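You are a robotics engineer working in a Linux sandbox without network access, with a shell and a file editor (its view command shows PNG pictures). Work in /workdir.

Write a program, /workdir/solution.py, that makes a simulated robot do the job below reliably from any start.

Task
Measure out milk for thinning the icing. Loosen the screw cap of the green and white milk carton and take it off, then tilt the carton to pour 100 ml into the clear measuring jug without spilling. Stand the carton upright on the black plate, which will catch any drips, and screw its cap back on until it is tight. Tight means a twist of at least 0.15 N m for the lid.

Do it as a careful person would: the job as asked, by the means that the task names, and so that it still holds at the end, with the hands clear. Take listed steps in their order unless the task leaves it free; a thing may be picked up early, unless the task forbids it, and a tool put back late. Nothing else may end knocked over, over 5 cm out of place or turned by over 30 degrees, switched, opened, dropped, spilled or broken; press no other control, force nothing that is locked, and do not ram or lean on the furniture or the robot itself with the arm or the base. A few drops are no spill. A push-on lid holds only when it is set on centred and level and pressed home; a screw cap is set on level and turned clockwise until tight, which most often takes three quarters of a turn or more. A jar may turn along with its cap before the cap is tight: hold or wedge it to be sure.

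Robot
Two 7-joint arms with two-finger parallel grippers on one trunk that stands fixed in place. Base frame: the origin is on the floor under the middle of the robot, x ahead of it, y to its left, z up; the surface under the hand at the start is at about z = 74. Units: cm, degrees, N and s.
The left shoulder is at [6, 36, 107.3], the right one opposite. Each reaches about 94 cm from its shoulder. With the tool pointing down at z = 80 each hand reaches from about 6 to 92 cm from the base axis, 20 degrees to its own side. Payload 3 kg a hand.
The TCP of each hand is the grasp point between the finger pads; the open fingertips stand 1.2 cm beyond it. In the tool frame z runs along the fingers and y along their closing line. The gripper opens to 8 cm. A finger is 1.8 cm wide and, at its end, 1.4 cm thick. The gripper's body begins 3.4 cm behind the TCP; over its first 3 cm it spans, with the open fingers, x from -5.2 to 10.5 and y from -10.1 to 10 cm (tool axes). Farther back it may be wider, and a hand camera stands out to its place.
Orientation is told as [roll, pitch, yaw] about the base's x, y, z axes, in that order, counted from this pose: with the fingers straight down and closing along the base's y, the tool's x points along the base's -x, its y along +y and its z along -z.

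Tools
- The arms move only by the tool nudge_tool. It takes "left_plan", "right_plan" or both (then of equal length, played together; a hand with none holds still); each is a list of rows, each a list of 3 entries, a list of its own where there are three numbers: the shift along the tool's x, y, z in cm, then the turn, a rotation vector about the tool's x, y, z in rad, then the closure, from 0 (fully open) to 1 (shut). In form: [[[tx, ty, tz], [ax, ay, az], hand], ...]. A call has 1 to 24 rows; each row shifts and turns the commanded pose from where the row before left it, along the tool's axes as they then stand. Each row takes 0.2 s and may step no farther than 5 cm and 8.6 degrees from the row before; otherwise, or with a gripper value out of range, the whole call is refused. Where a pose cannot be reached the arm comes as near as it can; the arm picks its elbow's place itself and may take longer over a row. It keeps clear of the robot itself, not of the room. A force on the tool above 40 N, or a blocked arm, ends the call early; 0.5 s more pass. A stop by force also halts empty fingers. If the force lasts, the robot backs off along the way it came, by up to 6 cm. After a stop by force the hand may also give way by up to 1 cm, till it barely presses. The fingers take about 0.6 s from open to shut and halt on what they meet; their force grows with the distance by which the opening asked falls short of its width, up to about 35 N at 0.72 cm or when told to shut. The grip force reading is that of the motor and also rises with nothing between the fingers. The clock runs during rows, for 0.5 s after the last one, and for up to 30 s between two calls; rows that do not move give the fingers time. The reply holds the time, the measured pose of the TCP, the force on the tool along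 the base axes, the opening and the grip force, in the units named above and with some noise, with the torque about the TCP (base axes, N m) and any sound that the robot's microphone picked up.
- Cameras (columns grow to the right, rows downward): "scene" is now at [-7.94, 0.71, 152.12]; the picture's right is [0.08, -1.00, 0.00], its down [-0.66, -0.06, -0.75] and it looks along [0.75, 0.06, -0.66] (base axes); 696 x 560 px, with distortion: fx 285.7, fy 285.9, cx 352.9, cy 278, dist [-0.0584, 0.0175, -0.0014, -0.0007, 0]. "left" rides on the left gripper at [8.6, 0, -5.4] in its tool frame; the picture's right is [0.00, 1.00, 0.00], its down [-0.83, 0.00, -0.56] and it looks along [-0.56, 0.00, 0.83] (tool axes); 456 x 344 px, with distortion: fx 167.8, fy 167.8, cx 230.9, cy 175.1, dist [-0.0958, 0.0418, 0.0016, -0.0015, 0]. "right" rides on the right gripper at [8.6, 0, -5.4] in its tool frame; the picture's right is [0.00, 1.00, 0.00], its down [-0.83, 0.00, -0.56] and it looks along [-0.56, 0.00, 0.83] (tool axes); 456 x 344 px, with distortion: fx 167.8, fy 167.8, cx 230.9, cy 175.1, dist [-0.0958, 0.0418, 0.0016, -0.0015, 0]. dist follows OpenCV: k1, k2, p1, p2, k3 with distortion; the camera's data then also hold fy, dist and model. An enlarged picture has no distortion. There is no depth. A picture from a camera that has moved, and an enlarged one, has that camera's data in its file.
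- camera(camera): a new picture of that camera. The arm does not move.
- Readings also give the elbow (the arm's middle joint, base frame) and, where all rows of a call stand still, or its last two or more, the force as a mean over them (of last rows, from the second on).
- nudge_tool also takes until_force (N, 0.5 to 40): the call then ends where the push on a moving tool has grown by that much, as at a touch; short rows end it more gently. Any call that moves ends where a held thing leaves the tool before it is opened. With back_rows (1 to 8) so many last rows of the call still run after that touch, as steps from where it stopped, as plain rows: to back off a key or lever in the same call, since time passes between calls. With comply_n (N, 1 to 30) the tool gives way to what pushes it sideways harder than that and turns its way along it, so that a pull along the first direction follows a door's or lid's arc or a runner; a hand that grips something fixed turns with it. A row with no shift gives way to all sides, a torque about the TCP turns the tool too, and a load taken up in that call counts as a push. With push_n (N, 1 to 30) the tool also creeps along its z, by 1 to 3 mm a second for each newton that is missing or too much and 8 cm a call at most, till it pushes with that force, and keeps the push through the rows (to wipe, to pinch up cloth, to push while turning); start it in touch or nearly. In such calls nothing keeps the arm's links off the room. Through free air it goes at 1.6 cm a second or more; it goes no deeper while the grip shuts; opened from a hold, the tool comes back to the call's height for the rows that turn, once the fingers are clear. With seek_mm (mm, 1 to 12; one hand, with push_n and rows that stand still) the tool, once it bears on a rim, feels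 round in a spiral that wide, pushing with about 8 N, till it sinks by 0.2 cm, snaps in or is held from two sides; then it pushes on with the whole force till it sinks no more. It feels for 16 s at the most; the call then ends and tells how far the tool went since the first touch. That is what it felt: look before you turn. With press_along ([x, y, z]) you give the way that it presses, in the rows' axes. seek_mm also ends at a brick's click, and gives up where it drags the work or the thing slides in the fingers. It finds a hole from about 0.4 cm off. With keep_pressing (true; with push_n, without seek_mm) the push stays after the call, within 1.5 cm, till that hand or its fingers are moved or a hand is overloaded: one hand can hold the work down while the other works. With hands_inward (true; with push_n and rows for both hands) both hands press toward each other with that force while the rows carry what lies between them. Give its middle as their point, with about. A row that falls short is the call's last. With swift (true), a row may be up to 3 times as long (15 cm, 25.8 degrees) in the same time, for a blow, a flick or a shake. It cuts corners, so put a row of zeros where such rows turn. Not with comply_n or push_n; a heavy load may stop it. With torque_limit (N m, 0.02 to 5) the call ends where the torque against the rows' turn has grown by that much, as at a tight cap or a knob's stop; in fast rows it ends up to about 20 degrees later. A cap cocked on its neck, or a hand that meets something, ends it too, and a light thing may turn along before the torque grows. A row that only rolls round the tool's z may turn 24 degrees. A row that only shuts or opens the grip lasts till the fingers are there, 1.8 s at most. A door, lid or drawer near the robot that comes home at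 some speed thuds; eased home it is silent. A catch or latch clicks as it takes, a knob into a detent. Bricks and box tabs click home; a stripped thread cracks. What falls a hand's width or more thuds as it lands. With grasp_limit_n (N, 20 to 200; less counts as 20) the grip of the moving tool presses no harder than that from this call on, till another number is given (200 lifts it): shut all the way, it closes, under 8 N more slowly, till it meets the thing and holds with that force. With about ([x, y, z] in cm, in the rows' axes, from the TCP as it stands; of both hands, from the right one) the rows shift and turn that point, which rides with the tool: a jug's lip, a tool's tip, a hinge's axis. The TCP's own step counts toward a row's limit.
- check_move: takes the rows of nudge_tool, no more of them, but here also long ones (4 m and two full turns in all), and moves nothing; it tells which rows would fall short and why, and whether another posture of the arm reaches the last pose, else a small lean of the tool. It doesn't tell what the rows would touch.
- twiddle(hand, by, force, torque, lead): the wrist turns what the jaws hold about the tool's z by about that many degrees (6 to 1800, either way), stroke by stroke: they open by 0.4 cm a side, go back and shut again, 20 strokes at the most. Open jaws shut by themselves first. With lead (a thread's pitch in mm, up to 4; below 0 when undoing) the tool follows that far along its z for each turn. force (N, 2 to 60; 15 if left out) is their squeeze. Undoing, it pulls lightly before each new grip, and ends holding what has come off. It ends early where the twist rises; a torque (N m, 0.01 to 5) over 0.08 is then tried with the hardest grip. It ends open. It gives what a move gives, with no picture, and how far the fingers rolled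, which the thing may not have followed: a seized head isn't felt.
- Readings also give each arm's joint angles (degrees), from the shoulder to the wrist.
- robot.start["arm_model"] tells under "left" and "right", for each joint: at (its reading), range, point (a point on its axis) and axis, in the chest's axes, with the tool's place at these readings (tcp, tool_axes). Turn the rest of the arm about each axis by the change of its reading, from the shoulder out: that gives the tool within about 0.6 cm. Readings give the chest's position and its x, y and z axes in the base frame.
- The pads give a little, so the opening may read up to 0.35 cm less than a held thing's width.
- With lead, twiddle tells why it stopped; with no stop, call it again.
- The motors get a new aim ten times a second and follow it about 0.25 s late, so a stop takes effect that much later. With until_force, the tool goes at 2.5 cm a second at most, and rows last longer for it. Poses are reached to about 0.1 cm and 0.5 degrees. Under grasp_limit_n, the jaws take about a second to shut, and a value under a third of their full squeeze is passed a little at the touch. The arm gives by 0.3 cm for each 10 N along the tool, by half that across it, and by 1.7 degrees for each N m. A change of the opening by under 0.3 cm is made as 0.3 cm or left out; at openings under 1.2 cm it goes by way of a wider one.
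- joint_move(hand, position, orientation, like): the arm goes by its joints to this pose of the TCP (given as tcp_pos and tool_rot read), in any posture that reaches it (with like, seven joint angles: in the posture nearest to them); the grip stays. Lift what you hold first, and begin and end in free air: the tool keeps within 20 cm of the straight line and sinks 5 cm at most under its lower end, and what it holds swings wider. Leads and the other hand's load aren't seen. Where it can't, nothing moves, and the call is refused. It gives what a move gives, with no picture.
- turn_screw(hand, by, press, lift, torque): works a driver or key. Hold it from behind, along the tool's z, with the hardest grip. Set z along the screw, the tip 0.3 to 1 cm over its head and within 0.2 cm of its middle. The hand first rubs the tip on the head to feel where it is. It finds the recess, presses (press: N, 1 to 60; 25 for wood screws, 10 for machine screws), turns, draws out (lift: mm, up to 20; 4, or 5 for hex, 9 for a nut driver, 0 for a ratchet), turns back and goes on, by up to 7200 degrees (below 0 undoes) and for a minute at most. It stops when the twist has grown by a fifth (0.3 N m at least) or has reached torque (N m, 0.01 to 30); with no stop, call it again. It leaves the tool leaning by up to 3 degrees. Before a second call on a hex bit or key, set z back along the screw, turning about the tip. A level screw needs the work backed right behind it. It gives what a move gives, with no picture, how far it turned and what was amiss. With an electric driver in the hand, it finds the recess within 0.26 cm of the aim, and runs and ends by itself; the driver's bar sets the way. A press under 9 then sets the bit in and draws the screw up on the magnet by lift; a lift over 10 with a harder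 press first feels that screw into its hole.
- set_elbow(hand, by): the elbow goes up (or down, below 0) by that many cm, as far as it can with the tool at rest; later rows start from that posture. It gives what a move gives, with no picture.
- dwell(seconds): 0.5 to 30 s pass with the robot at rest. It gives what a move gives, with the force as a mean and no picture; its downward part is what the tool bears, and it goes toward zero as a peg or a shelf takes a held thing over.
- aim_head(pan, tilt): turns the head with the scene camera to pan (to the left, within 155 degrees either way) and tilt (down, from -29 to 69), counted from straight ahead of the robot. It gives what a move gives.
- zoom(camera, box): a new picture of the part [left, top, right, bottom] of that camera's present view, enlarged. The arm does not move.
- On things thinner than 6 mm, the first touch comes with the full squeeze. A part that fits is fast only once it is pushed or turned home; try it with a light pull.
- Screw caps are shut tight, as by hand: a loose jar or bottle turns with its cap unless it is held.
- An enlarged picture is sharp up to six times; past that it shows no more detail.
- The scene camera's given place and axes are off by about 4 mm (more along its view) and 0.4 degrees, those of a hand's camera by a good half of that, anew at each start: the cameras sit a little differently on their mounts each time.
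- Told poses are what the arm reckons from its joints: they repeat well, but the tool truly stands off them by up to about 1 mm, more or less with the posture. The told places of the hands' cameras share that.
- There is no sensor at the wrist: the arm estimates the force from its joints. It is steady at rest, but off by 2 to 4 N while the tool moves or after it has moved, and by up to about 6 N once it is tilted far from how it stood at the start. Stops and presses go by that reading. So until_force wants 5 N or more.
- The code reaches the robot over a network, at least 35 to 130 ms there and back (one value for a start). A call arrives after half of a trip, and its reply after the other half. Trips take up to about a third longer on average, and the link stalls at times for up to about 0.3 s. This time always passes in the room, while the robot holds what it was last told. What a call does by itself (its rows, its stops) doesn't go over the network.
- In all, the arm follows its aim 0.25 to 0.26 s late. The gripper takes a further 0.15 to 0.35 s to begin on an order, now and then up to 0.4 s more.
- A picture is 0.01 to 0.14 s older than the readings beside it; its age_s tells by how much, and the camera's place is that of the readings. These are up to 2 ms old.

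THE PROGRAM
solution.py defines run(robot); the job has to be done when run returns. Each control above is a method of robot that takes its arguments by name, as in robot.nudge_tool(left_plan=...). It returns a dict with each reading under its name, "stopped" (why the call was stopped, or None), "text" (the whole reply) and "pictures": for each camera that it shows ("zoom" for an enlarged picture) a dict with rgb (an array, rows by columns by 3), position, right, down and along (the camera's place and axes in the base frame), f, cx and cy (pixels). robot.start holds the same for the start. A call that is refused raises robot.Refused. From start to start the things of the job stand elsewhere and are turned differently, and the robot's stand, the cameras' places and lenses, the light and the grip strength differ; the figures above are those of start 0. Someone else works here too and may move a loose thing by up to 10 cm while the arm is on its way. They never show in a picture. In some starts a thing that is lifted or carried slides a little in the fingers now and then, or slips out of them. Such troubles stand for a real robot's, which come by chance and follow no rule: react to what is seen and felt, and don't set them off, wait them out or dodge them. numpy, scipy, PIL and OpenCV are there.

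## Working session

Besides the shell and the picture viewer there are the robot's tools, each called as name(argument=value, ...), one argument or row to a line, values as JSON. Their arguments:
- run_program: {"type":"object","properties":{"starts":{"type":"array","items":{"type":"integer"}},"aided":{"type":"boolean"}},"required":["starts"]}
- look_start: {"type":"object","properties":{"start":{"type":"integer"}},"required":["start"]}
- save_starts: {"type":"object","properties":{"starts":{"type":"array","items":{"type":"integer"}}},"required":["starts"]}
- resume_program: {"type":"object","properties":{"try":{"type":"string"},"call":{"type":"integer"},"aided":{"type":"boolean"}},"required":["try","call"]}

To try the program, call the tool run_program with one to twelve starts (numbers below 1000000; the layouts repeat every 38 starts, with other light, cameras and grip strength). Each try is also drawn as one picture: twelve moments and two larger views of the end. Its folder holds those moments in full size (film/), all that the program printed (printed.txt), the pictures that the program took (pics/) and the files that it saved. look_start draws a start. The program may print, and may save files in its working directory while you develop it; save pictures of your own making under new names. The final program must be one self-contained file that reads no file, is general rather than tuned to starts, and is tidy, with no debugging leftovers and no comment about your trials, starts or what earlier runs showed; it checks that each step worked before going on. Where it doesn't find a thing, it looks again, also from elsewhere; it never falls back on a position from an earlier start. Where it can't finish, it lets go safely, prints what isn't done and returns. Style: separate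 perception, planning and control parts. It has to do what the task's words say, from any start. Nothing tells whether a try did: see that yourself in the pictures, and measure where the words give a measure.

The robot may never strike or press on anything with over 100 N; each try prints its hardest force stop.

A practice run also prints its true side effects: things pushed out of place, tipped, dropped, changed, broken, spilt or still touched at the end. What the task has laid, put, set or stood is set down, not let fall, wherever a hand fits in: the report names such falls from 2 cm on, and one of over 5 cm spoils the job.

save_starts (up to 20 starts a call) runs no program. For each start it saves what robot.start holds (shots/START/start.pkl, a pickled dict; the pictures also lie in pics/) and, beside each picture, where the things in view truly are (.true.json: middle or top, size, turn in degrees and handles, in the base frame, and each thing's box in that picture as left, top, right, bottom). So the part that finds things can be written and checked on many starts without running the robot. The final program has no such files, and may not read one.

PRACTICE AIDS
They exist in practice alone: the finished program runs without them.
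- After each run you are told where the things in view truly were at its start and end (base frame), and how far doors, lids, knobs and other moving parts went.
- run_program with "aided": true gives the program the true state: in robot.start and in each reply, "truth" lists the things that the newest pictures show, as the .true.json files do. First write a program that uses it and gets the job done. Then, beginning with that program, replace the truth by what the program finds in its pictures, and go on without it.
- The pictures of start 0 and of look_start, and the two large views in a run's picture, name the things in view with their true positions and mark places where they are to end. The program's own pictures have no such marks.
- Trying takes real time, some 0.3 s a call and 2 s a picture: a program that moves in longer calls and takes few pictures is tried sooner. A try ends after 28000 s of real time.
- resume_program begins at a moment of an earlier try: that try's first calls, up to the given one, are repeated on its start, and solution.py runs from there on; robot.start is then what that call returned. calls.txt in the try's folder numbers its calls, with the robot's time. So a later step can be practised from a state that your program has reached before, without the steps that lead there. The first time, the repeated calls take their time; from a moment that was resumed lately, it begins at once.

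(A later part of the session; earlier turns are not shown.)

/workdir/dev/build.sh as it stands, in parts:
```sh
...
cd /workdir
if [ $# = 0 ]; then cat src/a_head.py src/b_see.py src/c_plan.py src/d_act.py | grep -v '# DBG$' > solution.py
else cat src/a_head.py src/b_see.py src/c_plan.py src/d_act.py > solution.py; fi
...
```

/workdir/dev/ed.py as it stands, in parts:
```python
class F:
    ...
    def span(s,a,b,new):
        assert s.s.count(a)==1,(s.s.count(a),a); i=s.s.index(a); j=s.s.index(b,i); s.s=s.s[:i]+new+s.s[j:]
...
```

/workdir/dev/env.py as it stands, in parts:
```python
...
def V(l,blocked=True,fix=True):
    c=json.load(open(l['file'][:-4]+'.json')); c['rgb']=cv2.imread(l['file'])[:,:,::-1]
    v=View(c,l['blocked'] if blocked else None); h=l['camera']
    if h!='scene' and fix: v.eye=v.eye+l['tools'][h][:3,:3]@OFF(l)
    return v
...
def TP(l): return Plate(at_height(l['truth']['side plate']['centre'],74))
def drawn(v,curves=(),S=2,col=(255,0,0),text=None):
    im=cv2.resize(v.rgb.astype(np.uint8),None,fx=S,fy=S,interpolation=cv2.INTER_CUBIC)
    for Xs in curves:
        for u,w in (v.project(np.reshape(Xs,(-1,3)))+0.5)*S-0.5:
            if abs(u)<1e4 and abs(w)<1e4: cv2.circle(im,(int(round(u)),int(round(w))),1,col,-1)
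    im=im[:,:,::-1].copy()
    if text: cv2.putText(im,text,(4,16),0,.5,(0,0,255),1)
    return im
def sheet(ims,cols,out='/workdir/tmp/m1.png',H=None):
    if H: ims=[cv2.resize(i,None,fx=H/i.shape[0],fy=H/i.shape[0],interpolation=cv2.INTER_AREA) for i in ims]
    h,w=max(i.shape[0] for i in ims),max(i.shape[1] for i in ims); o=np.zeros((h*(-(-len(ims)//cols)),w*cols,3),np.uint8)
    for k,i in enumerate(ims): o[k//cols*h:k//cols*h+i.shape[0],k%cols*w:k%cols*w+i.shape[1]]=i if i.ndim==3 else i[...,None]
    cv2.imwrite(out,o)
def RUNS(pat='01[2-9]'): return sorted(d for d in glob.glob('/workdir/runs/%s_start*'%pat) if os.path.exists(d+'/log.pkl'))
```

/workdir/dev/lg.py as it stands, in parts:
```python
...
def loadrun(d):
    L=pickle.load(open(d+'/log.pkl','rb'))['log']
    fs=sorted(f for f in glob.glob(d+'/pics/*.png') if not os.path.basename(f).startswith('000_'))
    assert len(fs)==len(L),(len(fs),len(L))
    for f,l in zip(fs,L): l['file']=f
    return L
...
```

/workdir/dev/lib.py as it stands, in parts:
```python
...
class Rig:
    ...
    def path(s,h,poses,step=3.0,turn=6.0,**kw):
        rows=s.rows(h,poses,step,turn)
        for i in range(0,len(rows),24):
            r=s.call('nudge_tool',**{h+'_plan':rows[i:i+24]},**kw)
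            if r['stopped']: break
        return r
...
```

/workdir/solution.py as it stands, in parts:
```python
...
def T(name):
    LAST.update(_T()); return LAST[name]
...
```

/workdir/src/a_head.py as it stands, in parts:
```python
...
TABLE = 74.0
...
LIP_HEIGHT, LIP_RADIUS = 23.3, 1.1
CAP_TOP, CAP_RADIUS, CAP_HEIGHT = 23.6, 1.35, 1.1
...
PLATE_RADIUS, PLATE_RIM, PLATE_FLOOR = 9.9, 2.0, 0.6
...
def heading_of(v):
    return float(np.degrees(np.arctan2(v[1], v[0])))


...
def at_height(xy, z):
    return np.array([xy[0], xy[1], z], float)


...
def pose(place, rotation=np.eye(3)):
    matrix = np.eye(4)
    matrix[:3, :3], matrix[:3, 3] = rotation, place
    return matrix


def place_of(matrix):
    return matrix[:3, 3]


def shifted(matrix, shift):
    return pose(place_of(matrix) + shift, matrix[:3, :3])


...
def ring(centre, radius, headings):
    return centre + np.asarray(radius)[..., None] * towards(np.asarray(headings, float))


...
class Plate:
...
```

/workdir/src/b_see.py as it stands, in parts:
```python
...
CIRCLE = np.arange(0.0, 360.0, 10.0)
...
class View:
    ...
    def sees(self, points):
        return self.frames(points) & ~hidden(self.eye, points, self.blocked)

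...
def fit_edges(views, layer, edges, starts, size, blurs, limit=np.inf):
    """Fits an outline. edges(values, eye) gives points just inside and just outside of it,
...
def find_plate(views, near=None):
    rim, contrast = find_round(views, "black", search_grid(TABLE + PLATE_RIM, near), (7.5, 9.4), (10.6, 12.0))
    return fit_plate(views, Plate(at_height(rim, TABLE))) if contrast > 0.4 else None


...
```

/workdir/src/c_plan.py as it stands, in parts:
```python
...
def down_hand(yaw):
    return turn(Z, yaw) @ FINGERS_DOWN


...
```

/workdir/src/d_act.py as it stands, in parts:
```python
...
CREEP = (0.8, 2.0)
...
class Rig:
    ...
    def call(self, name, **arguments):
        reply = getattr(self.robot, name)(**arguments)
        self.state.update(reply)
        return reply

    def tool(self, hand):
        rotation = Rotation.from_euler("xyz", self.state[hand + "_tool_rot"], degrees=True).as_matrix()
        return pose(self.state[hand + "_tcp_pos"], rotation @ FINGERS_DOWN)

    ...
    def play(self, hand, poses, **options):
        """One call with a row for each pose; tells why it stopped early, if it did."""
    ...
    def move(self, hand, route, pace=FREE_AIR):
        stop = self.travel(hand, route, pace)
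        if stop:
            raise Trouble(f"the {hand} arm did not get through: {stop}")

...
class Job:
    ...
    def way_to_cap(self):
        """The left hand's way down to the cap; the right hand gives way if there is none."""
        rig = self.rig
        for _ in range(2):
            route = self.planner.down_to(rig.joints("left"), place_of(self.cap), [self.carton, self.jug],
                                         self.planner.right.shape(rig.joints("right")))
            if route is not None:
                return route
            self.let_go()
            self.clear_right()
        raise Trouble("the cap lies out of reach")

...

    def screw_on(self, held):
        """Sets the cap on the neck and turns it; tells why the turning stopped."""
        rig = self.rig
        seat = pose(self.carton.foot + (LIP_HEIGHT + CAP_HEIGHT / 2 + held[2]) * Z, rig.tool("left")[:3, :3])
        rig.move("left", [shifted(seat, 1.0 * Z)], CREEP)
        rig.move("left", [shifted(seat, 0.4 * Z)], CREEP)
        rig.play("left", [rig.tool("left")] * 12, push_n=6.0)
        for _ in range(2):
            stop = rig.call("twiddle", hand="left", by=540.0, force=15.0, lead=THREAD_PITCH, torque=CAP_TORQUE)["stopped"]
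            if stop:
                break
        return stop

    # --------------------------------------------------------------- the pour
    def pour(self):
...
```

```bash
cd /workdir; grep -l seek_mm dev/*.py runs/*/calls.txt; grep -h -B2 -A3 seek_mm dev/e*.py | head -40; for d in runs/013* runs/014* runs/012* runs/011*; do echo == $d; grep -B1 -E "twiddle.*rolled: [0-9]" $d/printed.txt | cut -c1-260 | head -6; done
```

```text
== runs/013_start0
== runs/013_start1
== runs/013_start10
    nudge_tool 294.5 left [62.79, 18.2, 98.7] q [ 138  -29 -114  113  -30   59   41] F [-1.95, -0.32, 2.99] M [0.06, 0.02, 0.1] o 2.65 
    twiddle 320.4 left [62.8, 18.15, 98.37] q [ 130  -45 -101  111  -48   68  -59] F [-1.69, -0.27, -0.73] M [-0.07, -0.19, -0.03] o 4.16 ['fingers rolled: 260.0', 'strokes: 4', 'stopped: the twist at the wrist rose to the torque asked for']
== runs/013_start15
== runs/013_start18
    nudge_tool 374.8 left [55.22, 15.61, 99.44] q [ 70   4 -47 127   4  50  18] F [-2.41, -0.3, 5.45] M [0.32, -0.19, 0.23] o 2.58 
    twiddle 422.2 left [55.18, 15.67, 98.7] q [ 38   4 -16 127   1  50  44] F [0.53, -2.27, -0.59] M [0.27, 0.11, 0.04] o 4.14 ['fingers rolled: 428.0', 'strokes: 6', 'stopped: the twist at the wrist rose to the torque asked for']
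== runs/013_start2
== runs/013_start20
    nudge_tool 287.8 left [60.98, 16.35, 98.74] q [ 145  -21 -122  116  -22   55   34] F [-1.55, 0.1, 3.49] M [-0.04, -0.16, 0.2] o 2.62 
    twiddle 321.4 left [60.93, 16.37, 98.47] q [ 131  -39 -102  115  -43   63  -55] F [-0.96, -1.36, -0.16] M [0.06, -0.01, 0.1] o 4.14 ['fingers rolled: 254.0', 'strokes: 5', 'stopped: the twist at the wrist rose to the torque asked for']
== runs/013_start29
    nudge_tool 291.9 left [73.48, 19.01, 99.45] q [ 154  -43 -126   86  -36   69   39] F [0.0, 0.71, 5.52] M [0.15, -0.04, -0.01] o 2.61 
    twiddle 319.8 left [73.53, 19.05, 98.65] q [ 144  -62 -102   84  -61   82 -122] F [0.29, 0.65, -1.28] M [-0.01, 0.08, -0.11] o 4.13 ['fingers rolled: 373.0', 'strokes: 4', 'stopped: the twist at the wrist rose to the torque asked for']
== runs/013_start3
    nudge_tool 325.3 left [58.04, 12.65, 98.89] q [ 62  12 -39 120   9  52  13] F [-1.45, 1.91, 3.29] M [-0.05, -0.32, 0.01] o 2.58 
    twiddle 352.3 left [57.99, 12.64, 98.57] q [ 40  10 -17 120   4  51 -25] F [0.1, 0.45, -0.12] M [0.05, -0.12, -0.04] o 4.14 ['fingers rolled: 262.0', 'strokes: 4', 'stopped: the twist at the wrist rose to the torque asked for']
== runs/013_start33
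== runs/013_start7
    nudge_tool 259.7 left [64.07, 19.0, 98.49] q [ 145  -25 -124  111  -25   57   36] F [-1.29, 0.95, 3.91] M [-0.21, 0.02, -0.05] o 2.64 
    twiddle 287.2 left [64.04, 18.92, 98.32] q [ 135  -37 -110  110  -39   63  -12] F [-0.48, -0.09, -1.48] M [-0.07, 0.15, -0.1] o 4.16 ['fingers rolled: 285.0', 'strokes: 4', 'stopped: the twist at the wrist rose to the torque asked for']
== runs/013_start9
== runs/014_start5
== runs/014_start9
    nudge_tool 394.5 left [73.18, 20.14, 98.72] q [15 29 -2 90  1 61 20] F [-1.5, 1.44, 4.04] M [0.36, -0.04, -0.01] o 2.61 
    twiddle 422.0 left [73.18, 20.14, 98.42] q [  8  30   7  90  -4  60 -25] F [-1.19, -0.16, 0.49] M [0.06, 0.09, 0.07] o 4.12 ['fingers rolled: 259.0', 'strokes: 4', 'stopped: the twist at the wrist rose to the torque asked for']
== runs/012_start5
    nudge_tool 291.8 left [63.99, 19.01, 98.49] q [ 144  -26 -123  111  -26   57   37] F [0.21, -0.1, 3.25] M [0.05, -0.18, 0.38] o 2.6 
    twiddle 326.2 left [64.01, 19.03, 98.26] q [ 132  -42 -104  109  -46   66  -51] F [-0.29, -1.48, -1.09] M [0.22, 0.02, 0.03] o 4.14 ['fingers rolled: 254.0', 'strokes: 5', 'stopped: the twist at the wrist rose to the torque asked for']
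== runs/011_start0
```

```bash
cd /workdir; grep -n -E "push_n|twiddle" runs/016_start14/calls.txt | cut -c1-250; head -3 runs/016_start14/calls.txt | cut -c1-200; ls runs/016_start14; ls runs/016_start14/pics | wc -l
```

```text
34:34 74.1 s twiddle
221:221 341.9 s twiddle
222:222 381.5 s twiddle
228:228 399.6 s twiddle
260:260 499.1 s twiddle
1 1.2 s aim_head
2 3.8 s nudge_tool
3 5.8 s nudge_tool
calls.txt
film
film.png
log.pkl
pics
printed.txt
solution.py
236
```

```bash
cd /workdir; sed -n 217,221p runs/016_start14/calls.txt; cat > dev/e9.py <<'EOF'
import numpy as np
from scipy.spatial.transform import Rotation
FD=np.diag([-1.,1,-1])
def run(robot):
    st=dict(robot.start)
    def R(): return Rotation.from_euler('xyz',st['left_tool_rot'],degrees=True).as_matrix()@FD
    def show(tag,r):
        st.update(r)
        ex=[l for l in r['text'].split('\n') if not l.startswith(('left_','right_','chest','head','time_s','left joints','right joints'))]
        print(tag,r['time_s'],r['left_tcp_pos'],r['left_tool_rot'],r.get('left_mean force',r['left_ft_force']),r['left_opening'],ex)
    def go(p,n=3):
        d=R().T@(np.array(p)-st['left_tcp_pos'])
        show('go',robot.nudge_tool(left_plan=[[(d/n).tolist(),[0,0,0],1.0]]*n+[[[0,0,0],[0,0,0],1.0]]*2))
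    def truth():
        r=robot.camera(camera='left')
        print('   ',[(t['name'],t['centre'],t['tilt'],t['foot_top_z']) for t in r['truth'] if t['name'] in('lid','milk carton') and t['size'][0]<9])
    print(st['left_tcp_pos'],st['left_tool_rot'])
    for off in [(0.05,-0.01),(-0.05,0.1),(0.15,0.2),(-0.25,0.1),(-0.05,-0.2),(0.25,-0.15),(0.05,-0.01)]:
        p=np.array([63.34+off[0],24.40+off[1],99.56])
        go([*st['left_tcp_pos'][:2],99.9]); go(p)
        show('SEEK %s'%(off,),robot.nudge_tool(left_plan=[[[0,0,0],[0,0,0],1.0]]*12,push_n=6.0,seek_mm=3.5))
        truth()
    show('tw',robot.twiddle(hand='left',by=540.,force=15.,lead=3.,torque=0.3)); truth()
EOF
cp dev/e9.py solution.py
```

```text
217 304.7 s zoom
218 307.0 s nudge_tool
219 308.0 s nudge_tool
220 310.9 s nudge_tool
221 341.9 s twiddle
```

resume_program(
  try="016_start14",
  call=219,
  aided=true,
)

```text
start 14: the program ran to its end; ended at 488 s after 30 calls; force stops 0; side effects: milk is still touched; picture: runs/017_start14/film.png
truly, at the start (base frame, cm): milk carton middle [54.1, -2.2, 85.6], turned -4.0 degrees; measuring jug middle [59.5, -35.9, 81.2], turned -144.0 degrees; side plate middle [63.2, 24.4, 75.0], turned 85.0 degrees; lid middle [54.1, -2.2, 97.1], turned -4.0 degrees
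truly, at the end (base frame, cm): milk carton middle [63.3, 24.5, 86.3], turned 3.0 degrees; measuring jug middle [59.5, -35.9, 81.2], turned -144.0 degrees; side plate middle [63.3, 24.3, 75.0], turned 84.0 degrees; lid middle [63.3, 24.5, 97.7], turned -107.0 degrees; teaspoon middle [63.0, 38.5, 74.7], turned -180.0 degrees; teaspoon middle [61.2, 42.1, 74.7], turned 178.0 degrees; teaspoon middle [63.4, 45.7, 74.7], turned 176.0 degrees; wiping cloth middle [84.2, 3.7, 74.1], its own corners [[92.6, -5.2, 74.2], [93.1, 11.7, 74.2], [76.3, 12.4, 74.1], [75.8, -4.5, 74.1]], 100% lying open; side plate middle [83.0, 49.0, 75.0], turned 90.0 degrees; lid middle [61.0, 60.5, 80.6], turned 90.0 degrees; pan of teal food paint middle [98.4, 20.0, 74.7], turned 78.0 degrees; take-home box middle [61.0, 60.5, 77.4], turned 90.0 degrees; pan of yellow food paint middle [97.8, 34.7, 74.7], turned 115.0 degrees; pan of pink food paint middle [101.0, 28.2, 74.7], turned 98.0 degrees
went since the first touch: [0.07, 0.07, 0.01]']
    [('milk carton', [63.3, 24.5, 86.3], 0, [74.6, 98.0]), ('lid', [63.3, 24.6, 98.0], 0, [97.5, 98.6])]
go 351.3 [63.37, 24.63, 99.6] [-0.2, 0.4, 8.8] [-0.63, -0.84, -1.77] 2.59 []
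go 352.9 [63.46, 24.61, 99.49] [-0.2, 0.5, 8.8] [-0.95, -0.58, -1.87] 2.59 []
SEEK (0.15, 0.2) 370.5 [63.56, 24.61, 98.77] [-0.1, 1.2, 8.7] [-0.54, -0.75, 4.06] 2.59 ['the left tool went since the first touch: [0.1, 0.0, -0.4]']
    [('milk carton', [63.4, 24.5, 86.3], 1, [74.6, 98.0]), ('lid', [63.6, 24.6, 98.1], 1, [97.5, 98.6])]
go 372.2 [63.59, 24.75, 99.59] [0.2, 0.7, 8.6] [-1.21, -0.17, -1.28] 2.59 []
go 373.8 [63.13, 24.54, 99.62] [0.2, 0.7, 8.6] [-0.37, -0.04, -1.11] 2.59 []
SEEK (-0.25, 0.1) 391.2 [63.24, 24.36, 98.72] [0.5, 0.5, 8.8] [-0.79, 0.14, 4.08] 2.59 ['the left tool went since the first touch: [0.11, -0.16, -0.46]']
    [('milk carton', [63.3, 24.4, 86.3], 0, [74.6, 97.9]), ('lid', [63.3, 24.4, 98.0], 0, [97.5, 98.6])]
go 392.9 [63.24, 24.39, 99.66] [0.6, 1.0, 8.9] [-0.27, 0.58, -1.21] 2.59 []
go 394.4 [63.25, 24.19, 99.55] [0.6, 1.0, 8.9] [-0.31, 0.86, -0.66] 2.59 []
SEEK (-0.05, -0.2) 411.8 [63.31, 24.29, 98.75] [0.6, 1.4, 9.5] [-1.45, -0.34, 5.01] 2.59 ['the left tool went since the first touch: [-0.01, 0.12, -0.43]']
    [('milk carton', [63.3, 24.4, 86.3], 0, [74.6, 98.0]), ('lid', [63.3, 24.4, 98.0], 1, [97.5, 98.6])]
go 413.5 [63.16, 24.14, 99.55] [0.6, 1.7, 8.6] [-0.79, -0.06, -0.23] 2.59 []
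go 415.1 [63.66, 24.3, 99.57] [0.6, 1.7, 8.6] [-1.09, 1.22, 0.38] 2.59 []
SEEK (0.25, -0.15) 432.5 [63.32, 24.74, 98.75] [-0.7, 2.3, 8.5] [-0.94, -0.66, 4.39] 2.59 ['the left tool went since the first touch: [-0.37, 0.45, -0.41]']
    [('milk carton', [63.3, 24.6, 86.3], 1, [74.6, 98.0]), ('lid', [63.3, 24.8, 98.0], 1, [97.5, 98.6])]
go 434.2 [63.28, 25.02, 99.56] [0.2, 2.4, 8.6] [-0.18, -1.3, -2.27] 2.59 []
go 435.8 [63.42, 24.39, 99.56] [0.2, 2.4, 8.5] [-0.54, -1.45, -1.37] 2.59 []
SEEK (0.05, -0.01) 453.2 [63.2, 24.45, 98.74] [0.3, 2.2, 9.9] [-0.69, -0.53, 3.79] 2.59 ['the left tool went since the first touch: [-0.17, 0.05, -0.44]']
    [('milk carton', [63.2, 24.5, 86.3], 0, [74.6, 97.9]), ('lid', [63.2, 24.5, 98.0], 0, [97.5, 98.6])]
tw 487.9 [63.34, 24.41, 98.31] [0.9, 1.8, 28.5] [-0.5, -0.48, -2.14] 4.14 ['fingers rolled: 268.0', 'strokes: 5', 'stopped: the twist at the wrist rose to the torque asked for']
    [('milk carton', [63.3, 24.5, 86.3], 0, [74.6, 97.9]), ('lid', [63.3, 24.5, 97.7], 0, [97.2, 98.3])]
```

```bash
cd /workdir; cut -c1-260 runs/017_start14/printed.txt | head -14
```

```text
[63.36, 24.4, 99.55] [-0.1, -0.4, 8.3]
go 309.6 [63.35, 24.41, 99.98] [-0.1, -0.5, 8.3] [-0.9, -0.94, -1.34] 2.59 []
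go 311.1 [63.36, 24.4, 99.51] [-0.1, -0.4, 8.3] [-1.27, -0.57, -1.4] 2.59 []
SEEK (0.05, -0.01) 328.5 [63.26, 24.28, 98.74] [0.2, 0.0, 10.2] [-1.71, -1.69, 4.28] 2.59 ['the left tool went since the first touch: [-0.19, -0.12, -0.45]']
    [('milk carton', [63.3, 24.4, 86.3], 0, [74.6, 97.9]), ('lid', [63.3, 24.3, 98.0], 0, [97.5, 98.6])]
go 330.2 [63.19, 24.08, 99.58] [-0.1, 0.6, 8.7] [-1.37, 0.39, -1.06] 2.59 []
go 331.8 [63.24, 24.48, 99.56] [0.0, 0.6, 8.7] [-1.25, 0.57, -1.51] 2.59 []
SEEK (-0.05, 0.1) 349.6 [63.31, 24.54, 98.76] [-0.2, 0.4, 9.3] [-0.67, -0.95, 3.88] 2.59 ['the left tool went since the first touch: [0.07, 0.07, 0.01]']
    [('milk carton', [63.3, 24.5, 86.3], 0, [74.6, 98.0]), ('lid', [63.3, 24.6, 98.0], 0, [97.5, 98.6])]
go 351.3 [63.37, 24.63, 99.6] [-0.2, 0.4, 8.8] [-0.63, -0.84, -1.77] 2.59 []
go 352.9 [63.46, 24.61, 99.49] [-0.2, 0.5, 8.8] [-0.95, -0.58, -1.87] 2.59 []
SEEK (0.15, 0.2) 370.5 [63.56, 24.61, 98.77] [-0.1, 1.2, 8.7] [-0.54, -0.75, 4.06] 2.59 ['the left tool went since the first touch: [0.1, 0.0, -0.4]']
    [('milk carton', [63.4, 24.5, 86.3], 1, [74.6, 98.0]), ('lid', [63.6, 24.6, 98.1], 1, [97.5, 98.6])]
go 372.2 [63.59, 24.75, 99.59] [0.2, 0.7, 8.6] [-1.21, -0.17, -1.28] 2.59 []
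```

```bash
cd /workdir; cat > /tmp/p.py <<'EOF'
import sys; sys.path.insert(0,'dev')
from ed import F
with F('src/d_act.py') as f:
    f.span('    def screw_on(self, held):','        for _ in range(2):\n            stop = rig.call("twiddle", hand="left", by=540.0','''    def screw_on(self, held):
        """Sets the cap on the lip, feels it down onto the thread and turns it; tells why the turning stopped."""
        rig = self.rig
        level = down_hand(heading_of(-rig.tool("left")[:3, 0]))
        on_lip = pose(self.carton.foot + (LIP_HEIGHT + CAP_HEIGHT / 2 + held[2]) * Z, level)
        for over in (1.0, 0.4):
            rig.move("left", [shifted(on_lip, over * Z)], CREEP)
        rig.play("left", [rig.tool("left")] * 12, push_n=6.0)
        for width in (3.5, 5.0):
            if rig.tool("left")[2, 3] > on_lip[2, 3] - 0.25:
                rig.play("left", [rig.tool("left")] * 12, push_n=6.0, seek_mm=width)
        felt = place_of(rig.tool("left"))
        rig.play("left", [pose(at_height((felt + place_of(on_lip)) / 2, felt[2]), level)] * 2)
''')
EOF
cat dev/ed.py; cat dev/env.py; cat dev/lg.py; grep -n -E "look_at_plate|look_at_jug" runs/016_start*/printed.txt | cut -c1-200
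```

```text
class F:
    def __init__(s,p): s.p=p; s.s=open(p).read()
    def sub(s,a,b):
        assert s.s.count(a)==1,(s.s.count(a),a); s.s=s.s.replace(a,b)
    def span(s,a,b,new):
        assert s.s.count(a)==1,(s.s.count(a),a); i=s.s.index(a); j=s.s.index(b,i); s.s=s.s[:i]+new+s.s[j:]
    def __enter__(s): return s
    def __exit__(s,t,*a):
        if t is None: open(s.p,'w').write(s.s)
import sys; sys.path.insert(0,'/workdir/dev')
for _f in ('a_head','b_see','c_plan'): exec(compile(open('/workdir/src/%s.py'%_f).read(),_f,'exec'))
from lg import loadrun
import json,glob,os,time,pickle
np.set_printoptions(precision=2,suppress=True,linewidth=220)
def V(l,blocked=True,fix=True):
    c=json.load(open(l['file'][:-4]+'.json')); c['rgb']=cv2.imread(l['file'])[:,:,::-1]
    v=View(c,l['blocked'] if blocked else None); h=l['camera']
    if h!='scene' and fix: v.eye=v.eye+l['tools'][h][:3,:3]@OFF(l)
    return v
_OFF={}
def OFF(l):
    d=os.path.dirname(l['file']); h=l['camera']
    if (d,h) not in _OFF:
        k=[k for k in loadrun(os.path.dirname(d)) if k['camera']==h and k['kind']=='camera'][0]
        _OFF[d,h]=camera_offset(V(k,False,False),k['tools'][h])
    return _OFF[d,h]
def TJ(l): j=l['truth']['measuring jug']; return Jug(at_height(j['centre'],74)-1.75*towards(j['yaw']),j['yaw'])
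def TC(l): c=l['truth']['milk carton']; return Carton(at_height(c['centre'],c['foot_top_z'][0]),c['yaw'])
def TP(l): return Plate(at_height(l['truth']['side plate']['centre'],74))
def drawn(v,curves=(),S=2,col=(255,0,0),text=None):
    im=cv2.resize(v.rgb.astype(np.uint8),None,fx=S,fy=S,interpolation=cv2.INTER_CUBIC)
    for Xs in curves:
        for u,w in (v.project(np.reshape(Xs,(-1,3)))+0.5)*S-0.5:
            if abs(u)<1e4 and abs(w)<1e4: cv2.circle(im,(int(round(u)),int(round(w))),1,col,-1)
    im=im[:,:,::-1].copy()
    if text: cv2.putText(im,text,(4,16),0,.5,(0,0,255),1)
    return im
def sheet(ims,cols,out='/workdir/tmp/m1.png',H=None):
    if H: ims=[cv2.resize(i,None,fx=H/i.shape[0],fy=H/i.shape[0],interpolation=cv2.INTER_AREA) for i in ims]
    h,w=max(i.shape[0] for i in ims),max(i.shape[1] for i in ims); o=np.zeros((h*(-(-len(ims)//cols)),w*cols,3),np.uint8)
    for k,i in enumerate(ims): o[k//cols*h:k//cols*h+i.shape[0],k%cols*w:k%cols*w+i.shape[1]]=i if i.ndim==3 else i[...,None]
    cv2.imwrite(out,o)
def RUNS(pat='01[2-9]'): return sorted(d for d in glob.glob('/workdir/runs/%s_start*'%pat) if os.path.exists(d+'/log.pkl'))
import pickle,glob,os,json,numpy as np,cv2
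def loadrun(d):
    L=pickle.load(open(d+'/log.pkl','rb'))['log']
    fs=sorted(f for f in glob.glob(d+'/pics/*.png') if not os.path.basename(f).startswith('000_'))
    assert len(fs)==len(L),(len(fs),len(L))
    for f,l in zip(fs,L): l['file']=f
    return L
if __name__=='__main__':
    import sys
    for l in loadrun(sys.argv[1]): print(os.path.basename(l['file']),l['camera'],'/'.join(l['stack'][1:-1]))
runs/016_start11/printed.txt:68: 142.9 look_at_jug Jug(foot=array([ 76.31, -32.04,  74.  ]), handle=98.0) same True [0.74 0.55] TRUE meas [76.3, -30.7] y97 t0 z[74.0, 88.5]
runs/016_start11/printed.txt:175: 296.8 look_at_plate Plate(foot=array([62.78, 11.67, 74.  ])) same True TRUE side [63.2, 11.4] y7 t0 z[74.0, 76.0]
runs/016_start11/printed.txt:185: 310.0 look_at_plate Plate(foot=array([62.21, 13.11, 74.  ])) same False TRUE side [63.2, 11.4] y7 t0 z[74.0, 76.0]
runs/016_start11/printed.txt:188: 315.6 look_at_plate Plate(foot=array([62.23, 13.12, 74.  ])) same False TRUE side [63.2, 11.4] y7 t0 z[74.0, 76.0]
runs/016_start11/printed.txt:226: 376.1 look_at_plate Plate(foot=array([62.23, 13.12, 74.  ])) same True TRUE side [63.2, 11.4] y7 t0 z[74.0, 76.0]
runs/016_start11/printed.txt:231: 383.7 look_at_plate Plate(foot=array([62.23, 13.12, 74.  ])) same True TRUE side [63.2, 11.4] y6 t0 z[74.0, 76.0]
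runs/016_start11/printed.txt:264: 465.3 look_at_plate Plate(foot=array([63.07, 11.88, 74.  ])) same False TRUE side [63.2, 11.4] y6 t0 z[74.0, 76.0]
runs/016_start12/printed.txt:43: 112.0 look_at_jug Jug(foot=array([ 69.76, -32.33,  74.  ]), handle=-114.0) same True [0.92 0.39] TRUE meas [69.6, -33.4] y-112 t0 z[74.0, 88.5]
runs/016_start12/printed.txt:142: 265.0 look_at_plate Plate(foot=array([75.9 , 18.01, 74.  ])) same True TRUE side [76.5, 18.2] y-91 t0 z[74.0, 76.0]
runs/016_start12/printed.txt:148: 274.7 look_at_plate Plate(foot=array([75.9 , 18.01, 74.  ])) same True TRUE side [76.5, 18.2] y-91 t0 z[74.0, 76.0]
runs/016_start12/printed.txt:188: 365.4 look_at_plate Plate(foot=array([75.9 , 18.01, 74.  ])) same True TRUE side [76.5, 18.2] y-91 t0 z[74.0, 76.0]
runs/016_start13/printed.txt:43: 111.1 look_at_jug Jug(foot=array([ 62.93, -29.93,  74.  ]), handle=-160.0) same True [0.95 0.39] TRUE meas [61.4, -30.6] y-158 t0 z[74.0, 88.5]
runs/016_start13/printed.txt:168: 286.4 look_at_plate Plate(foot=array([68.88, 18.65, 74.  ])) same True TRUE side [69.0, 19.0] y90 t0 z[74.0, 76.0]
runs/016_start13/printed.txt:186: 318.6 look_at_plate Plate(foot=array([68.88, 18.65, 74.  ])) same True TRUE side [69.0, 19.0] y90 t0 z[74.0, 76.0]
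runs/016_start13/printed.txt:217: 398.9 look_at_plate Plate(foot=array([69.27, 19.95, 74.  ])) same False TRUE side [69.0, 19.0] y90 t0 z[74.0, 76.0]
runs/016_start14/printed.txt:43: 112.5 look_at_jug Jug(foot=array([ 60.95, -35.03,  74.  ]), handle=-146.0) same True [0.96 0.29] TRUE meas [59.5, -35.9] y-144 t0 z[74.0, 88.5]
runs/016_start14/printed.txt:138: 254.2 look_at_plate Plate(foot=array([62.99, 24.46, 74.  ])) same True TRUE side [63.2, 24.4] y85 t0 z[74.0, 76.0]
runs/016_start14/printed.txt:146: 265.6 look_at_plate Plate(foot=array([62.99, 24.46, 74.  ])) same True TRUE side [63.2, 24.4] y85 t0 z[74.0, 76.0]
runs/016_start14/printed.txt:232: 514.8 look_at_plate Plate(foot=array([62.99, 24.46, 74.  ])) same True TRUE side [63.2, 24.4] y84 t0 z[74.0, 76.0]
runs/016_start16/printed.txt:44: 114.0 look_at_jug Jug(foot=array([ 60.51, -17.97,  74.  ]), handle=-92.0) same True [0.96 0.37] TRUE meas [60.4, -19.7] y-91 t0 z[74.0, 88.5]
runs/016_start16/printed.txt:141: 256.4 look_at_plate Plate(foot=array([58.87, 18.63, 74.  ])) same True TRUE side [59.2, 18.4] y14 t0 z[74.0, 76.0]
runs/016_start16/printed.txt:159: 287.8 look_at_plate Plate(foot=array([58.87, 18.63, 74.  ])) same True TRUE side [59.2, 18.4] y14 t0 z[74.0, 76.0]
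runs/016_start16/printed.txt:189: 355.7 look_at_plate Plate(foot=array([58.87, 18.63, 74.  ])) same True TRUE side [59.2, 18.4] y14 t0 z[74.0, 76.0]
runs/016_start17/printed.txt:43: 111.6 look_at_jug Jug(foot=array([ 67.16, -27.45,  74.  ]), handle=86.0) same True [0.81 0.36] TRUE meas [67.6, -26.0] y82 t0 z[74.0, 88.5]
runs/016_start17/printed.txt:158: 277.5 look_at_plate Plate(foot=array([58.67, 14.31, 74.  ])) same True TRUE side [59.2, 14.4] y-6 t0 z[74.0, 76.0]
runs/016_start17/printed.txt:168: 292.4 look_at_plate Plate(foot=array([58.67, 14.31, 74.  ])) same True TRUE side [59.2, 14.4] y-6 t0 z[74.0, 76.0]
runs/016_start21/printed.txt:43: 116.5 look_at_jug Jug(foot=array([ 67.74, -27.52,  74.  ]), handle=-180.0) same True [0.87 0.41] TRUE meas [66.1, -27.8] y-179 t0 z[74.0, 88.5]
runs/016_start21/printed.txt:157: 307.9 look_at_plate Plate(foot=array([53.93, 18.71, 74.  ])) same True TRUE side [54.0, 18.9] y10 t0 z[74.0, 76.0]
runs/016_start21/printed.txt:177: 340.7 look_at_plate Plate(foot=array([53.93, 18.71, 74.  ])) same True TRUE side [54.0, 18.9] y10 t0 z[74.0, 76.0]
runs/016_start21/printed.txt:208: 423.2 look_at_plate Plate(foot=array([53.93, 18.71, 74.  ])) same True TRUE side [54.0, 18.9] y10 t0 z[74.0, 76.0]
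runs/016_start22/printed.txt:43: 114.8 look_at_jug Jug(foot=array([ 59.09, -33.37,  74.  ]), handle=168.0) same True [0.92 0.38] TRUE meas [57.5, -33.0] y169 t0 z[74.0, 88.5]
runs/016_start22/printed.txt:81: 165.6 look_at_jug Jug(foot=array([ 59.09, -33.37,  74.  ]), handle=168.0) same True [0.91 0.42] TRUE meas [57.5, -33.0] y169 t0 z[74.0, 88.5]
runs/016_start22/printed.txt:173: 301.9 look_at_plate Plate(foot=array([64.73, 24.78, 74.  ])) same True TRUE side [65.3, 24.4] y-90 t0 z[74.0, 76.0]
runs/016_start22/printed.txt:202: 350.2 look_at_plate Plate(foot=array([64.73, 24.78, 74.  ])) same True TRUE side [65.3, 24.4] y-90 t0 z[74.0, 76.0]
runs/016_start22/printed.txt:232: 426.1 look_at_plate Plate(foot=array([64.73, 24.78, 74.  ])) same True TRUE side [65.3, 24.4] y-91 t0 z[74.0, 76.0]
runs/016_start6/printed.txt:44: 111.5 look_at_jug Jug(foot=array([ 61.14, -33.49,  74.  ]), handle=26.0) same True [0.88 0.31] TRUE meas [62.5, -32.8] y27 t0 z[74.0, 88.5]
runs/016_start6/printed.txt:147: 260.0 look_at_plate Plate(foot=array([59.85, 14.59, 74.  ])) same True TRUE side [60.2, 14.7] y-93 t0 z[74.0, 76.0]
runs/016_start6/printed.txt:155: 270.9 look_at_plate Plate(foot=array([59.85, 14.59, 74.  ])) same True TRUE side [60.2, 14.7] y-93 t0 z[74.0, 76.0]
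```

```bash
cd /workdir; python3 /tmp/p.py; cat > dev/q8.py <<'EOF'
from env import *
ims=[]
for d in ('/workdir/runs/016_start11','/workdir/runs/016_start13'):
  for l in loadrun(d):
    if 'look_at_plate' in l['stack'] and (305<l['t']<312 or l['t']>390):
        v=V(l); tp=TP(l)
        f=find_plate([v],l['plate'])
        pts=ring(tp.foot+2*Z,PLATE_RADIUS,CIRCLE)
        im=drawn(v,[pts[v.sees(pts)]],1,text='%s %.0f %s'%(l['camera'],l['t'],None if f is None else f.foot[:2]-tp.foot[:2]))
        ims.append(im); ims.append((v.black*255).astype(np.uint8))
sheet(ims[:16],4,H=300)
EOF
cd dev; python3 q8.py
```

```text
(no output)
```

View /workdir/tmp/m1.png

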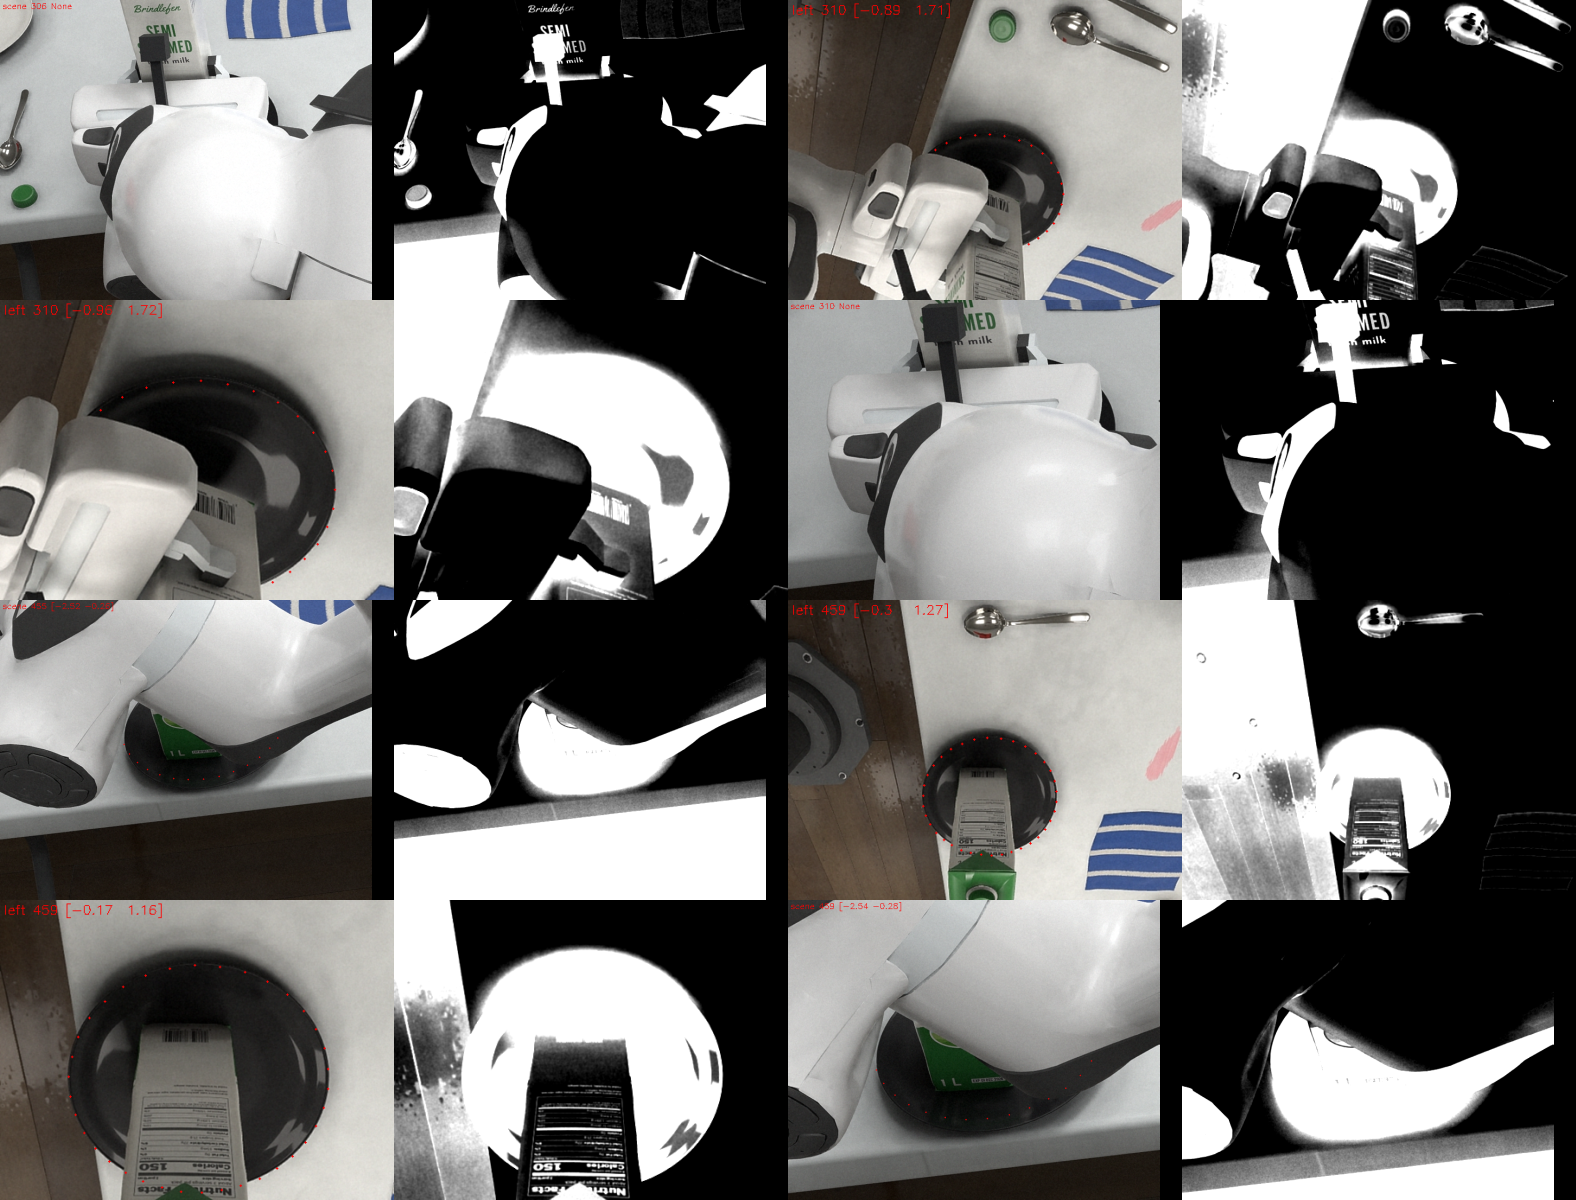

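```bash
cd /workdir/dev; cat > q9.py <<'EOF'
from env import *
def fit2(views, guess, lim, blurs, spread_):
    def edges(values, eye, gap):
        rim = at_height(values, TABLE + PLATE_RIM)
        return ring(rim, PLATE_RADIUS - gap, C), ring(rim, PLATE_RADIUS + gap, C)
    starts=[guess.foot[:2]+s for s in itertools.product(np.arange(-spread_,spread_+.01,0.3),repeat=2)]
    values, fall, seen = fit_edges(views, lambda view: -view.grey, edges, starts, (1, 1), blurs, lim)
    return Plate(at_height(values, TABLE)),fall
C=np.arange(0,360,5.)
rows=[]
for d in RUNS('016'):
  for l in loadrun(d):
    if ('look_at_plate' in l['stack']) or (l['stack'][-2:]!=[] and 'survey' in l['stack'] and l['kind']=='camera' and l['camera']=='left'):
        v=V(l); tp=TP(l)
        f=find_plate([v],tp.foot)
        if f is None: continue
        e=[f.foot[:2]-tp.foot[:2]]
        for a in ((0.15,(0.2,),2.4),(0.3,(0.2,),2.4),(0.1,(0.12,),2.4)):
            g,fall=fit2([v],f,*a); e.append(g.foot[:2]-tp.foot[:2])
        rows.append([np.linalg.norm(x) for x in e])
        if max(rows[-1])>0.9: print(d[-8:],l['camera'],l['t'],*e,v.sees(ring(tp.foot+2*Z,9.9,C)).mean().round(2))
r=np.array(rows); print(len(r),r.mean(0),np.percentile(r,90,axis=0),r.max(0))
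EOF
time python3 q9.py
```

```text
_start11 scene 296.8 [-1.63 -0.41] [-1.63 -0.41] [-1.63 -0.41] [-1.63 -0.41] 0.9
_start11 left 310.0 [-0.9   1.71] [-0.54  0.68] [-0.21  0.78] [-0.35  0.65] 0.53
_start11 left 310.0 [-0.95  1.73] [-0.03  0.82] [-0.14  0.75] [-0.07  0.57] 0.53
_start11 left 315.6 [-1.02  1.75] [-0.64  0.7 ] [-0.31  0.81] [-0.6   0.65] 0.53
_start11 left 315.6 [-0.95  1.74] [-0.1   0.87] [-0.14  0.77] [-0.2   0.59] 0.53
_start11 left 376.1 [-0.89  1.79] [-0.57  1.51] [-0.57  1.38] [-0.59  1.37] 0.43
_start11 left 376.1 [-0.94  1.81] [-0.66  1.89] [-0.09  0.74] [-0.49  1.29] 0.43
_start11 left 383.7 [-0.88  1.78] [-0.36  1.17] [-0.42  1.07] [-0.5  1.2] 0.47
_start11 left 383.7 [-0.87  1.77] [-0.52  1.66] [-0.42  1.05] [-0.49  1.24] 0.47
_start11 scene 454.9 [-2.52 -0.26] [-2.15 -0.35] [-2.1  -0.53] [-2.22 -0.42] 0.38
_start11 left 459.3 [-0.3   1.28] [-0.01  0.02] [-0.08  0.58] [-0.02  0.07] 1.0
_start11 left 459.3 [-0.17  1.15] [0.01 0.35] [-0.02  0.41] [-0.02  0.34] 1.0
_start11 scene 459.3 [-2.54 -0.28] [-2.03 -0.62] [-2.11 -0.58] [-2.06 -0.58] 0.38
_start11 scene 465.3 [-2.53 -0.25] [-2.32 -0.44] [-2.12 -0.57] [-2.31 -0.43] 0.38
_start12 scene 265.0 [-1.2  -0.52] [-1.36 -0.63] [-1.39 -0.63] [-1.35 -0.58] 1.0
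_start12 scene 361.0 [-2.94 -0.64] [-1.4 -0.5] [-1.33 -0.48] [-1.39 -0.37] 0.81
_start12 scene 365.4 [-2.89 -0.66] [-1.36 -0.5 ] [-1.31 -0.52] [-1.4  -0.42] 0.81
_start13 scene 286.4 [-1.7  -0.87] [ 0.34 -0.45] [ 0.32 -0.48] [ 0.37 -0.58] 1.0
_start13 scene 394.7 [-1.99 -0.57] [-0.8  -0.53] [-0.3  -0.39] [-0.26 -0.49] 0.58
_start13 left 398.9 [0.33 0.97] [0.28 0.58] [0.3  0.53] [0.3  0.52] 1.0
_start13 left 398.9 [0.29 1.04] [0.32 0.45] [0.33 0.41] [0.33 0.36] 1.0
_start13 scene 398.9 [-1.94 -0.58] [-0.8  -0.54] [-0.3  -0.41] [-0.39 -0.48] 0.58
_start14 scene 254.2 [-1.11  0.61] [0.65 1.11] [0.55 1.06] [0.68 0.99] 1.0
_start14 scene 514.8 [-1.56  0.73] [-0.56  1.07] [-0.    1.09] [0.06 1.07] 0.53
_start16 scene 355.7 [-1.64  0.36] [-1.69 -0.27] [-1.22 -0.32] [-1.61 -0.11] 0.32
_start17 scene 277.5 [-1.69 -0.2 ] [-0.49 -0.2 ] [-0.59  0.08] [-0.49 -0.14] 0.62
_start21 scene 307.9 [-0.04 -0.2 ] [0.86 0.3 ] [0.76 0.16] [0.81 0.1 ] 1.0
_start21 left 423.2 [-0.36  0.87] [-0.04 -0.15] [-0.24  0.05] [-0.21  0.01] 1.0
_start22 left 350.2 [-0.09  0.92] [-0.09  0.32] [-0.09  0.32] [-0.09  0.32] 0.43
_start22 left 350.2 [-0.02  0.94] [-0.02  0.34] [-0.02  0.64] [-0.02  0.64] 0.43
_start22 scene 426.1 [-1.31 -0.09] [ 0.19 -0.09] [0.14 0.19] [0.19 0.21] 0.44
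6_start6 scene 260.0 [-1.18 -0.34] [0.55 0.12] [0.47 0.14] [0.48 0.06] 0.72
65 [1.1  0.74 0.67 0.68] [2.03 1.65 1.42 1.46] [3.01 2.37 2.19 2.35]
real	0m11.673s
user	0m20.758s
sys	0m0.176s
```

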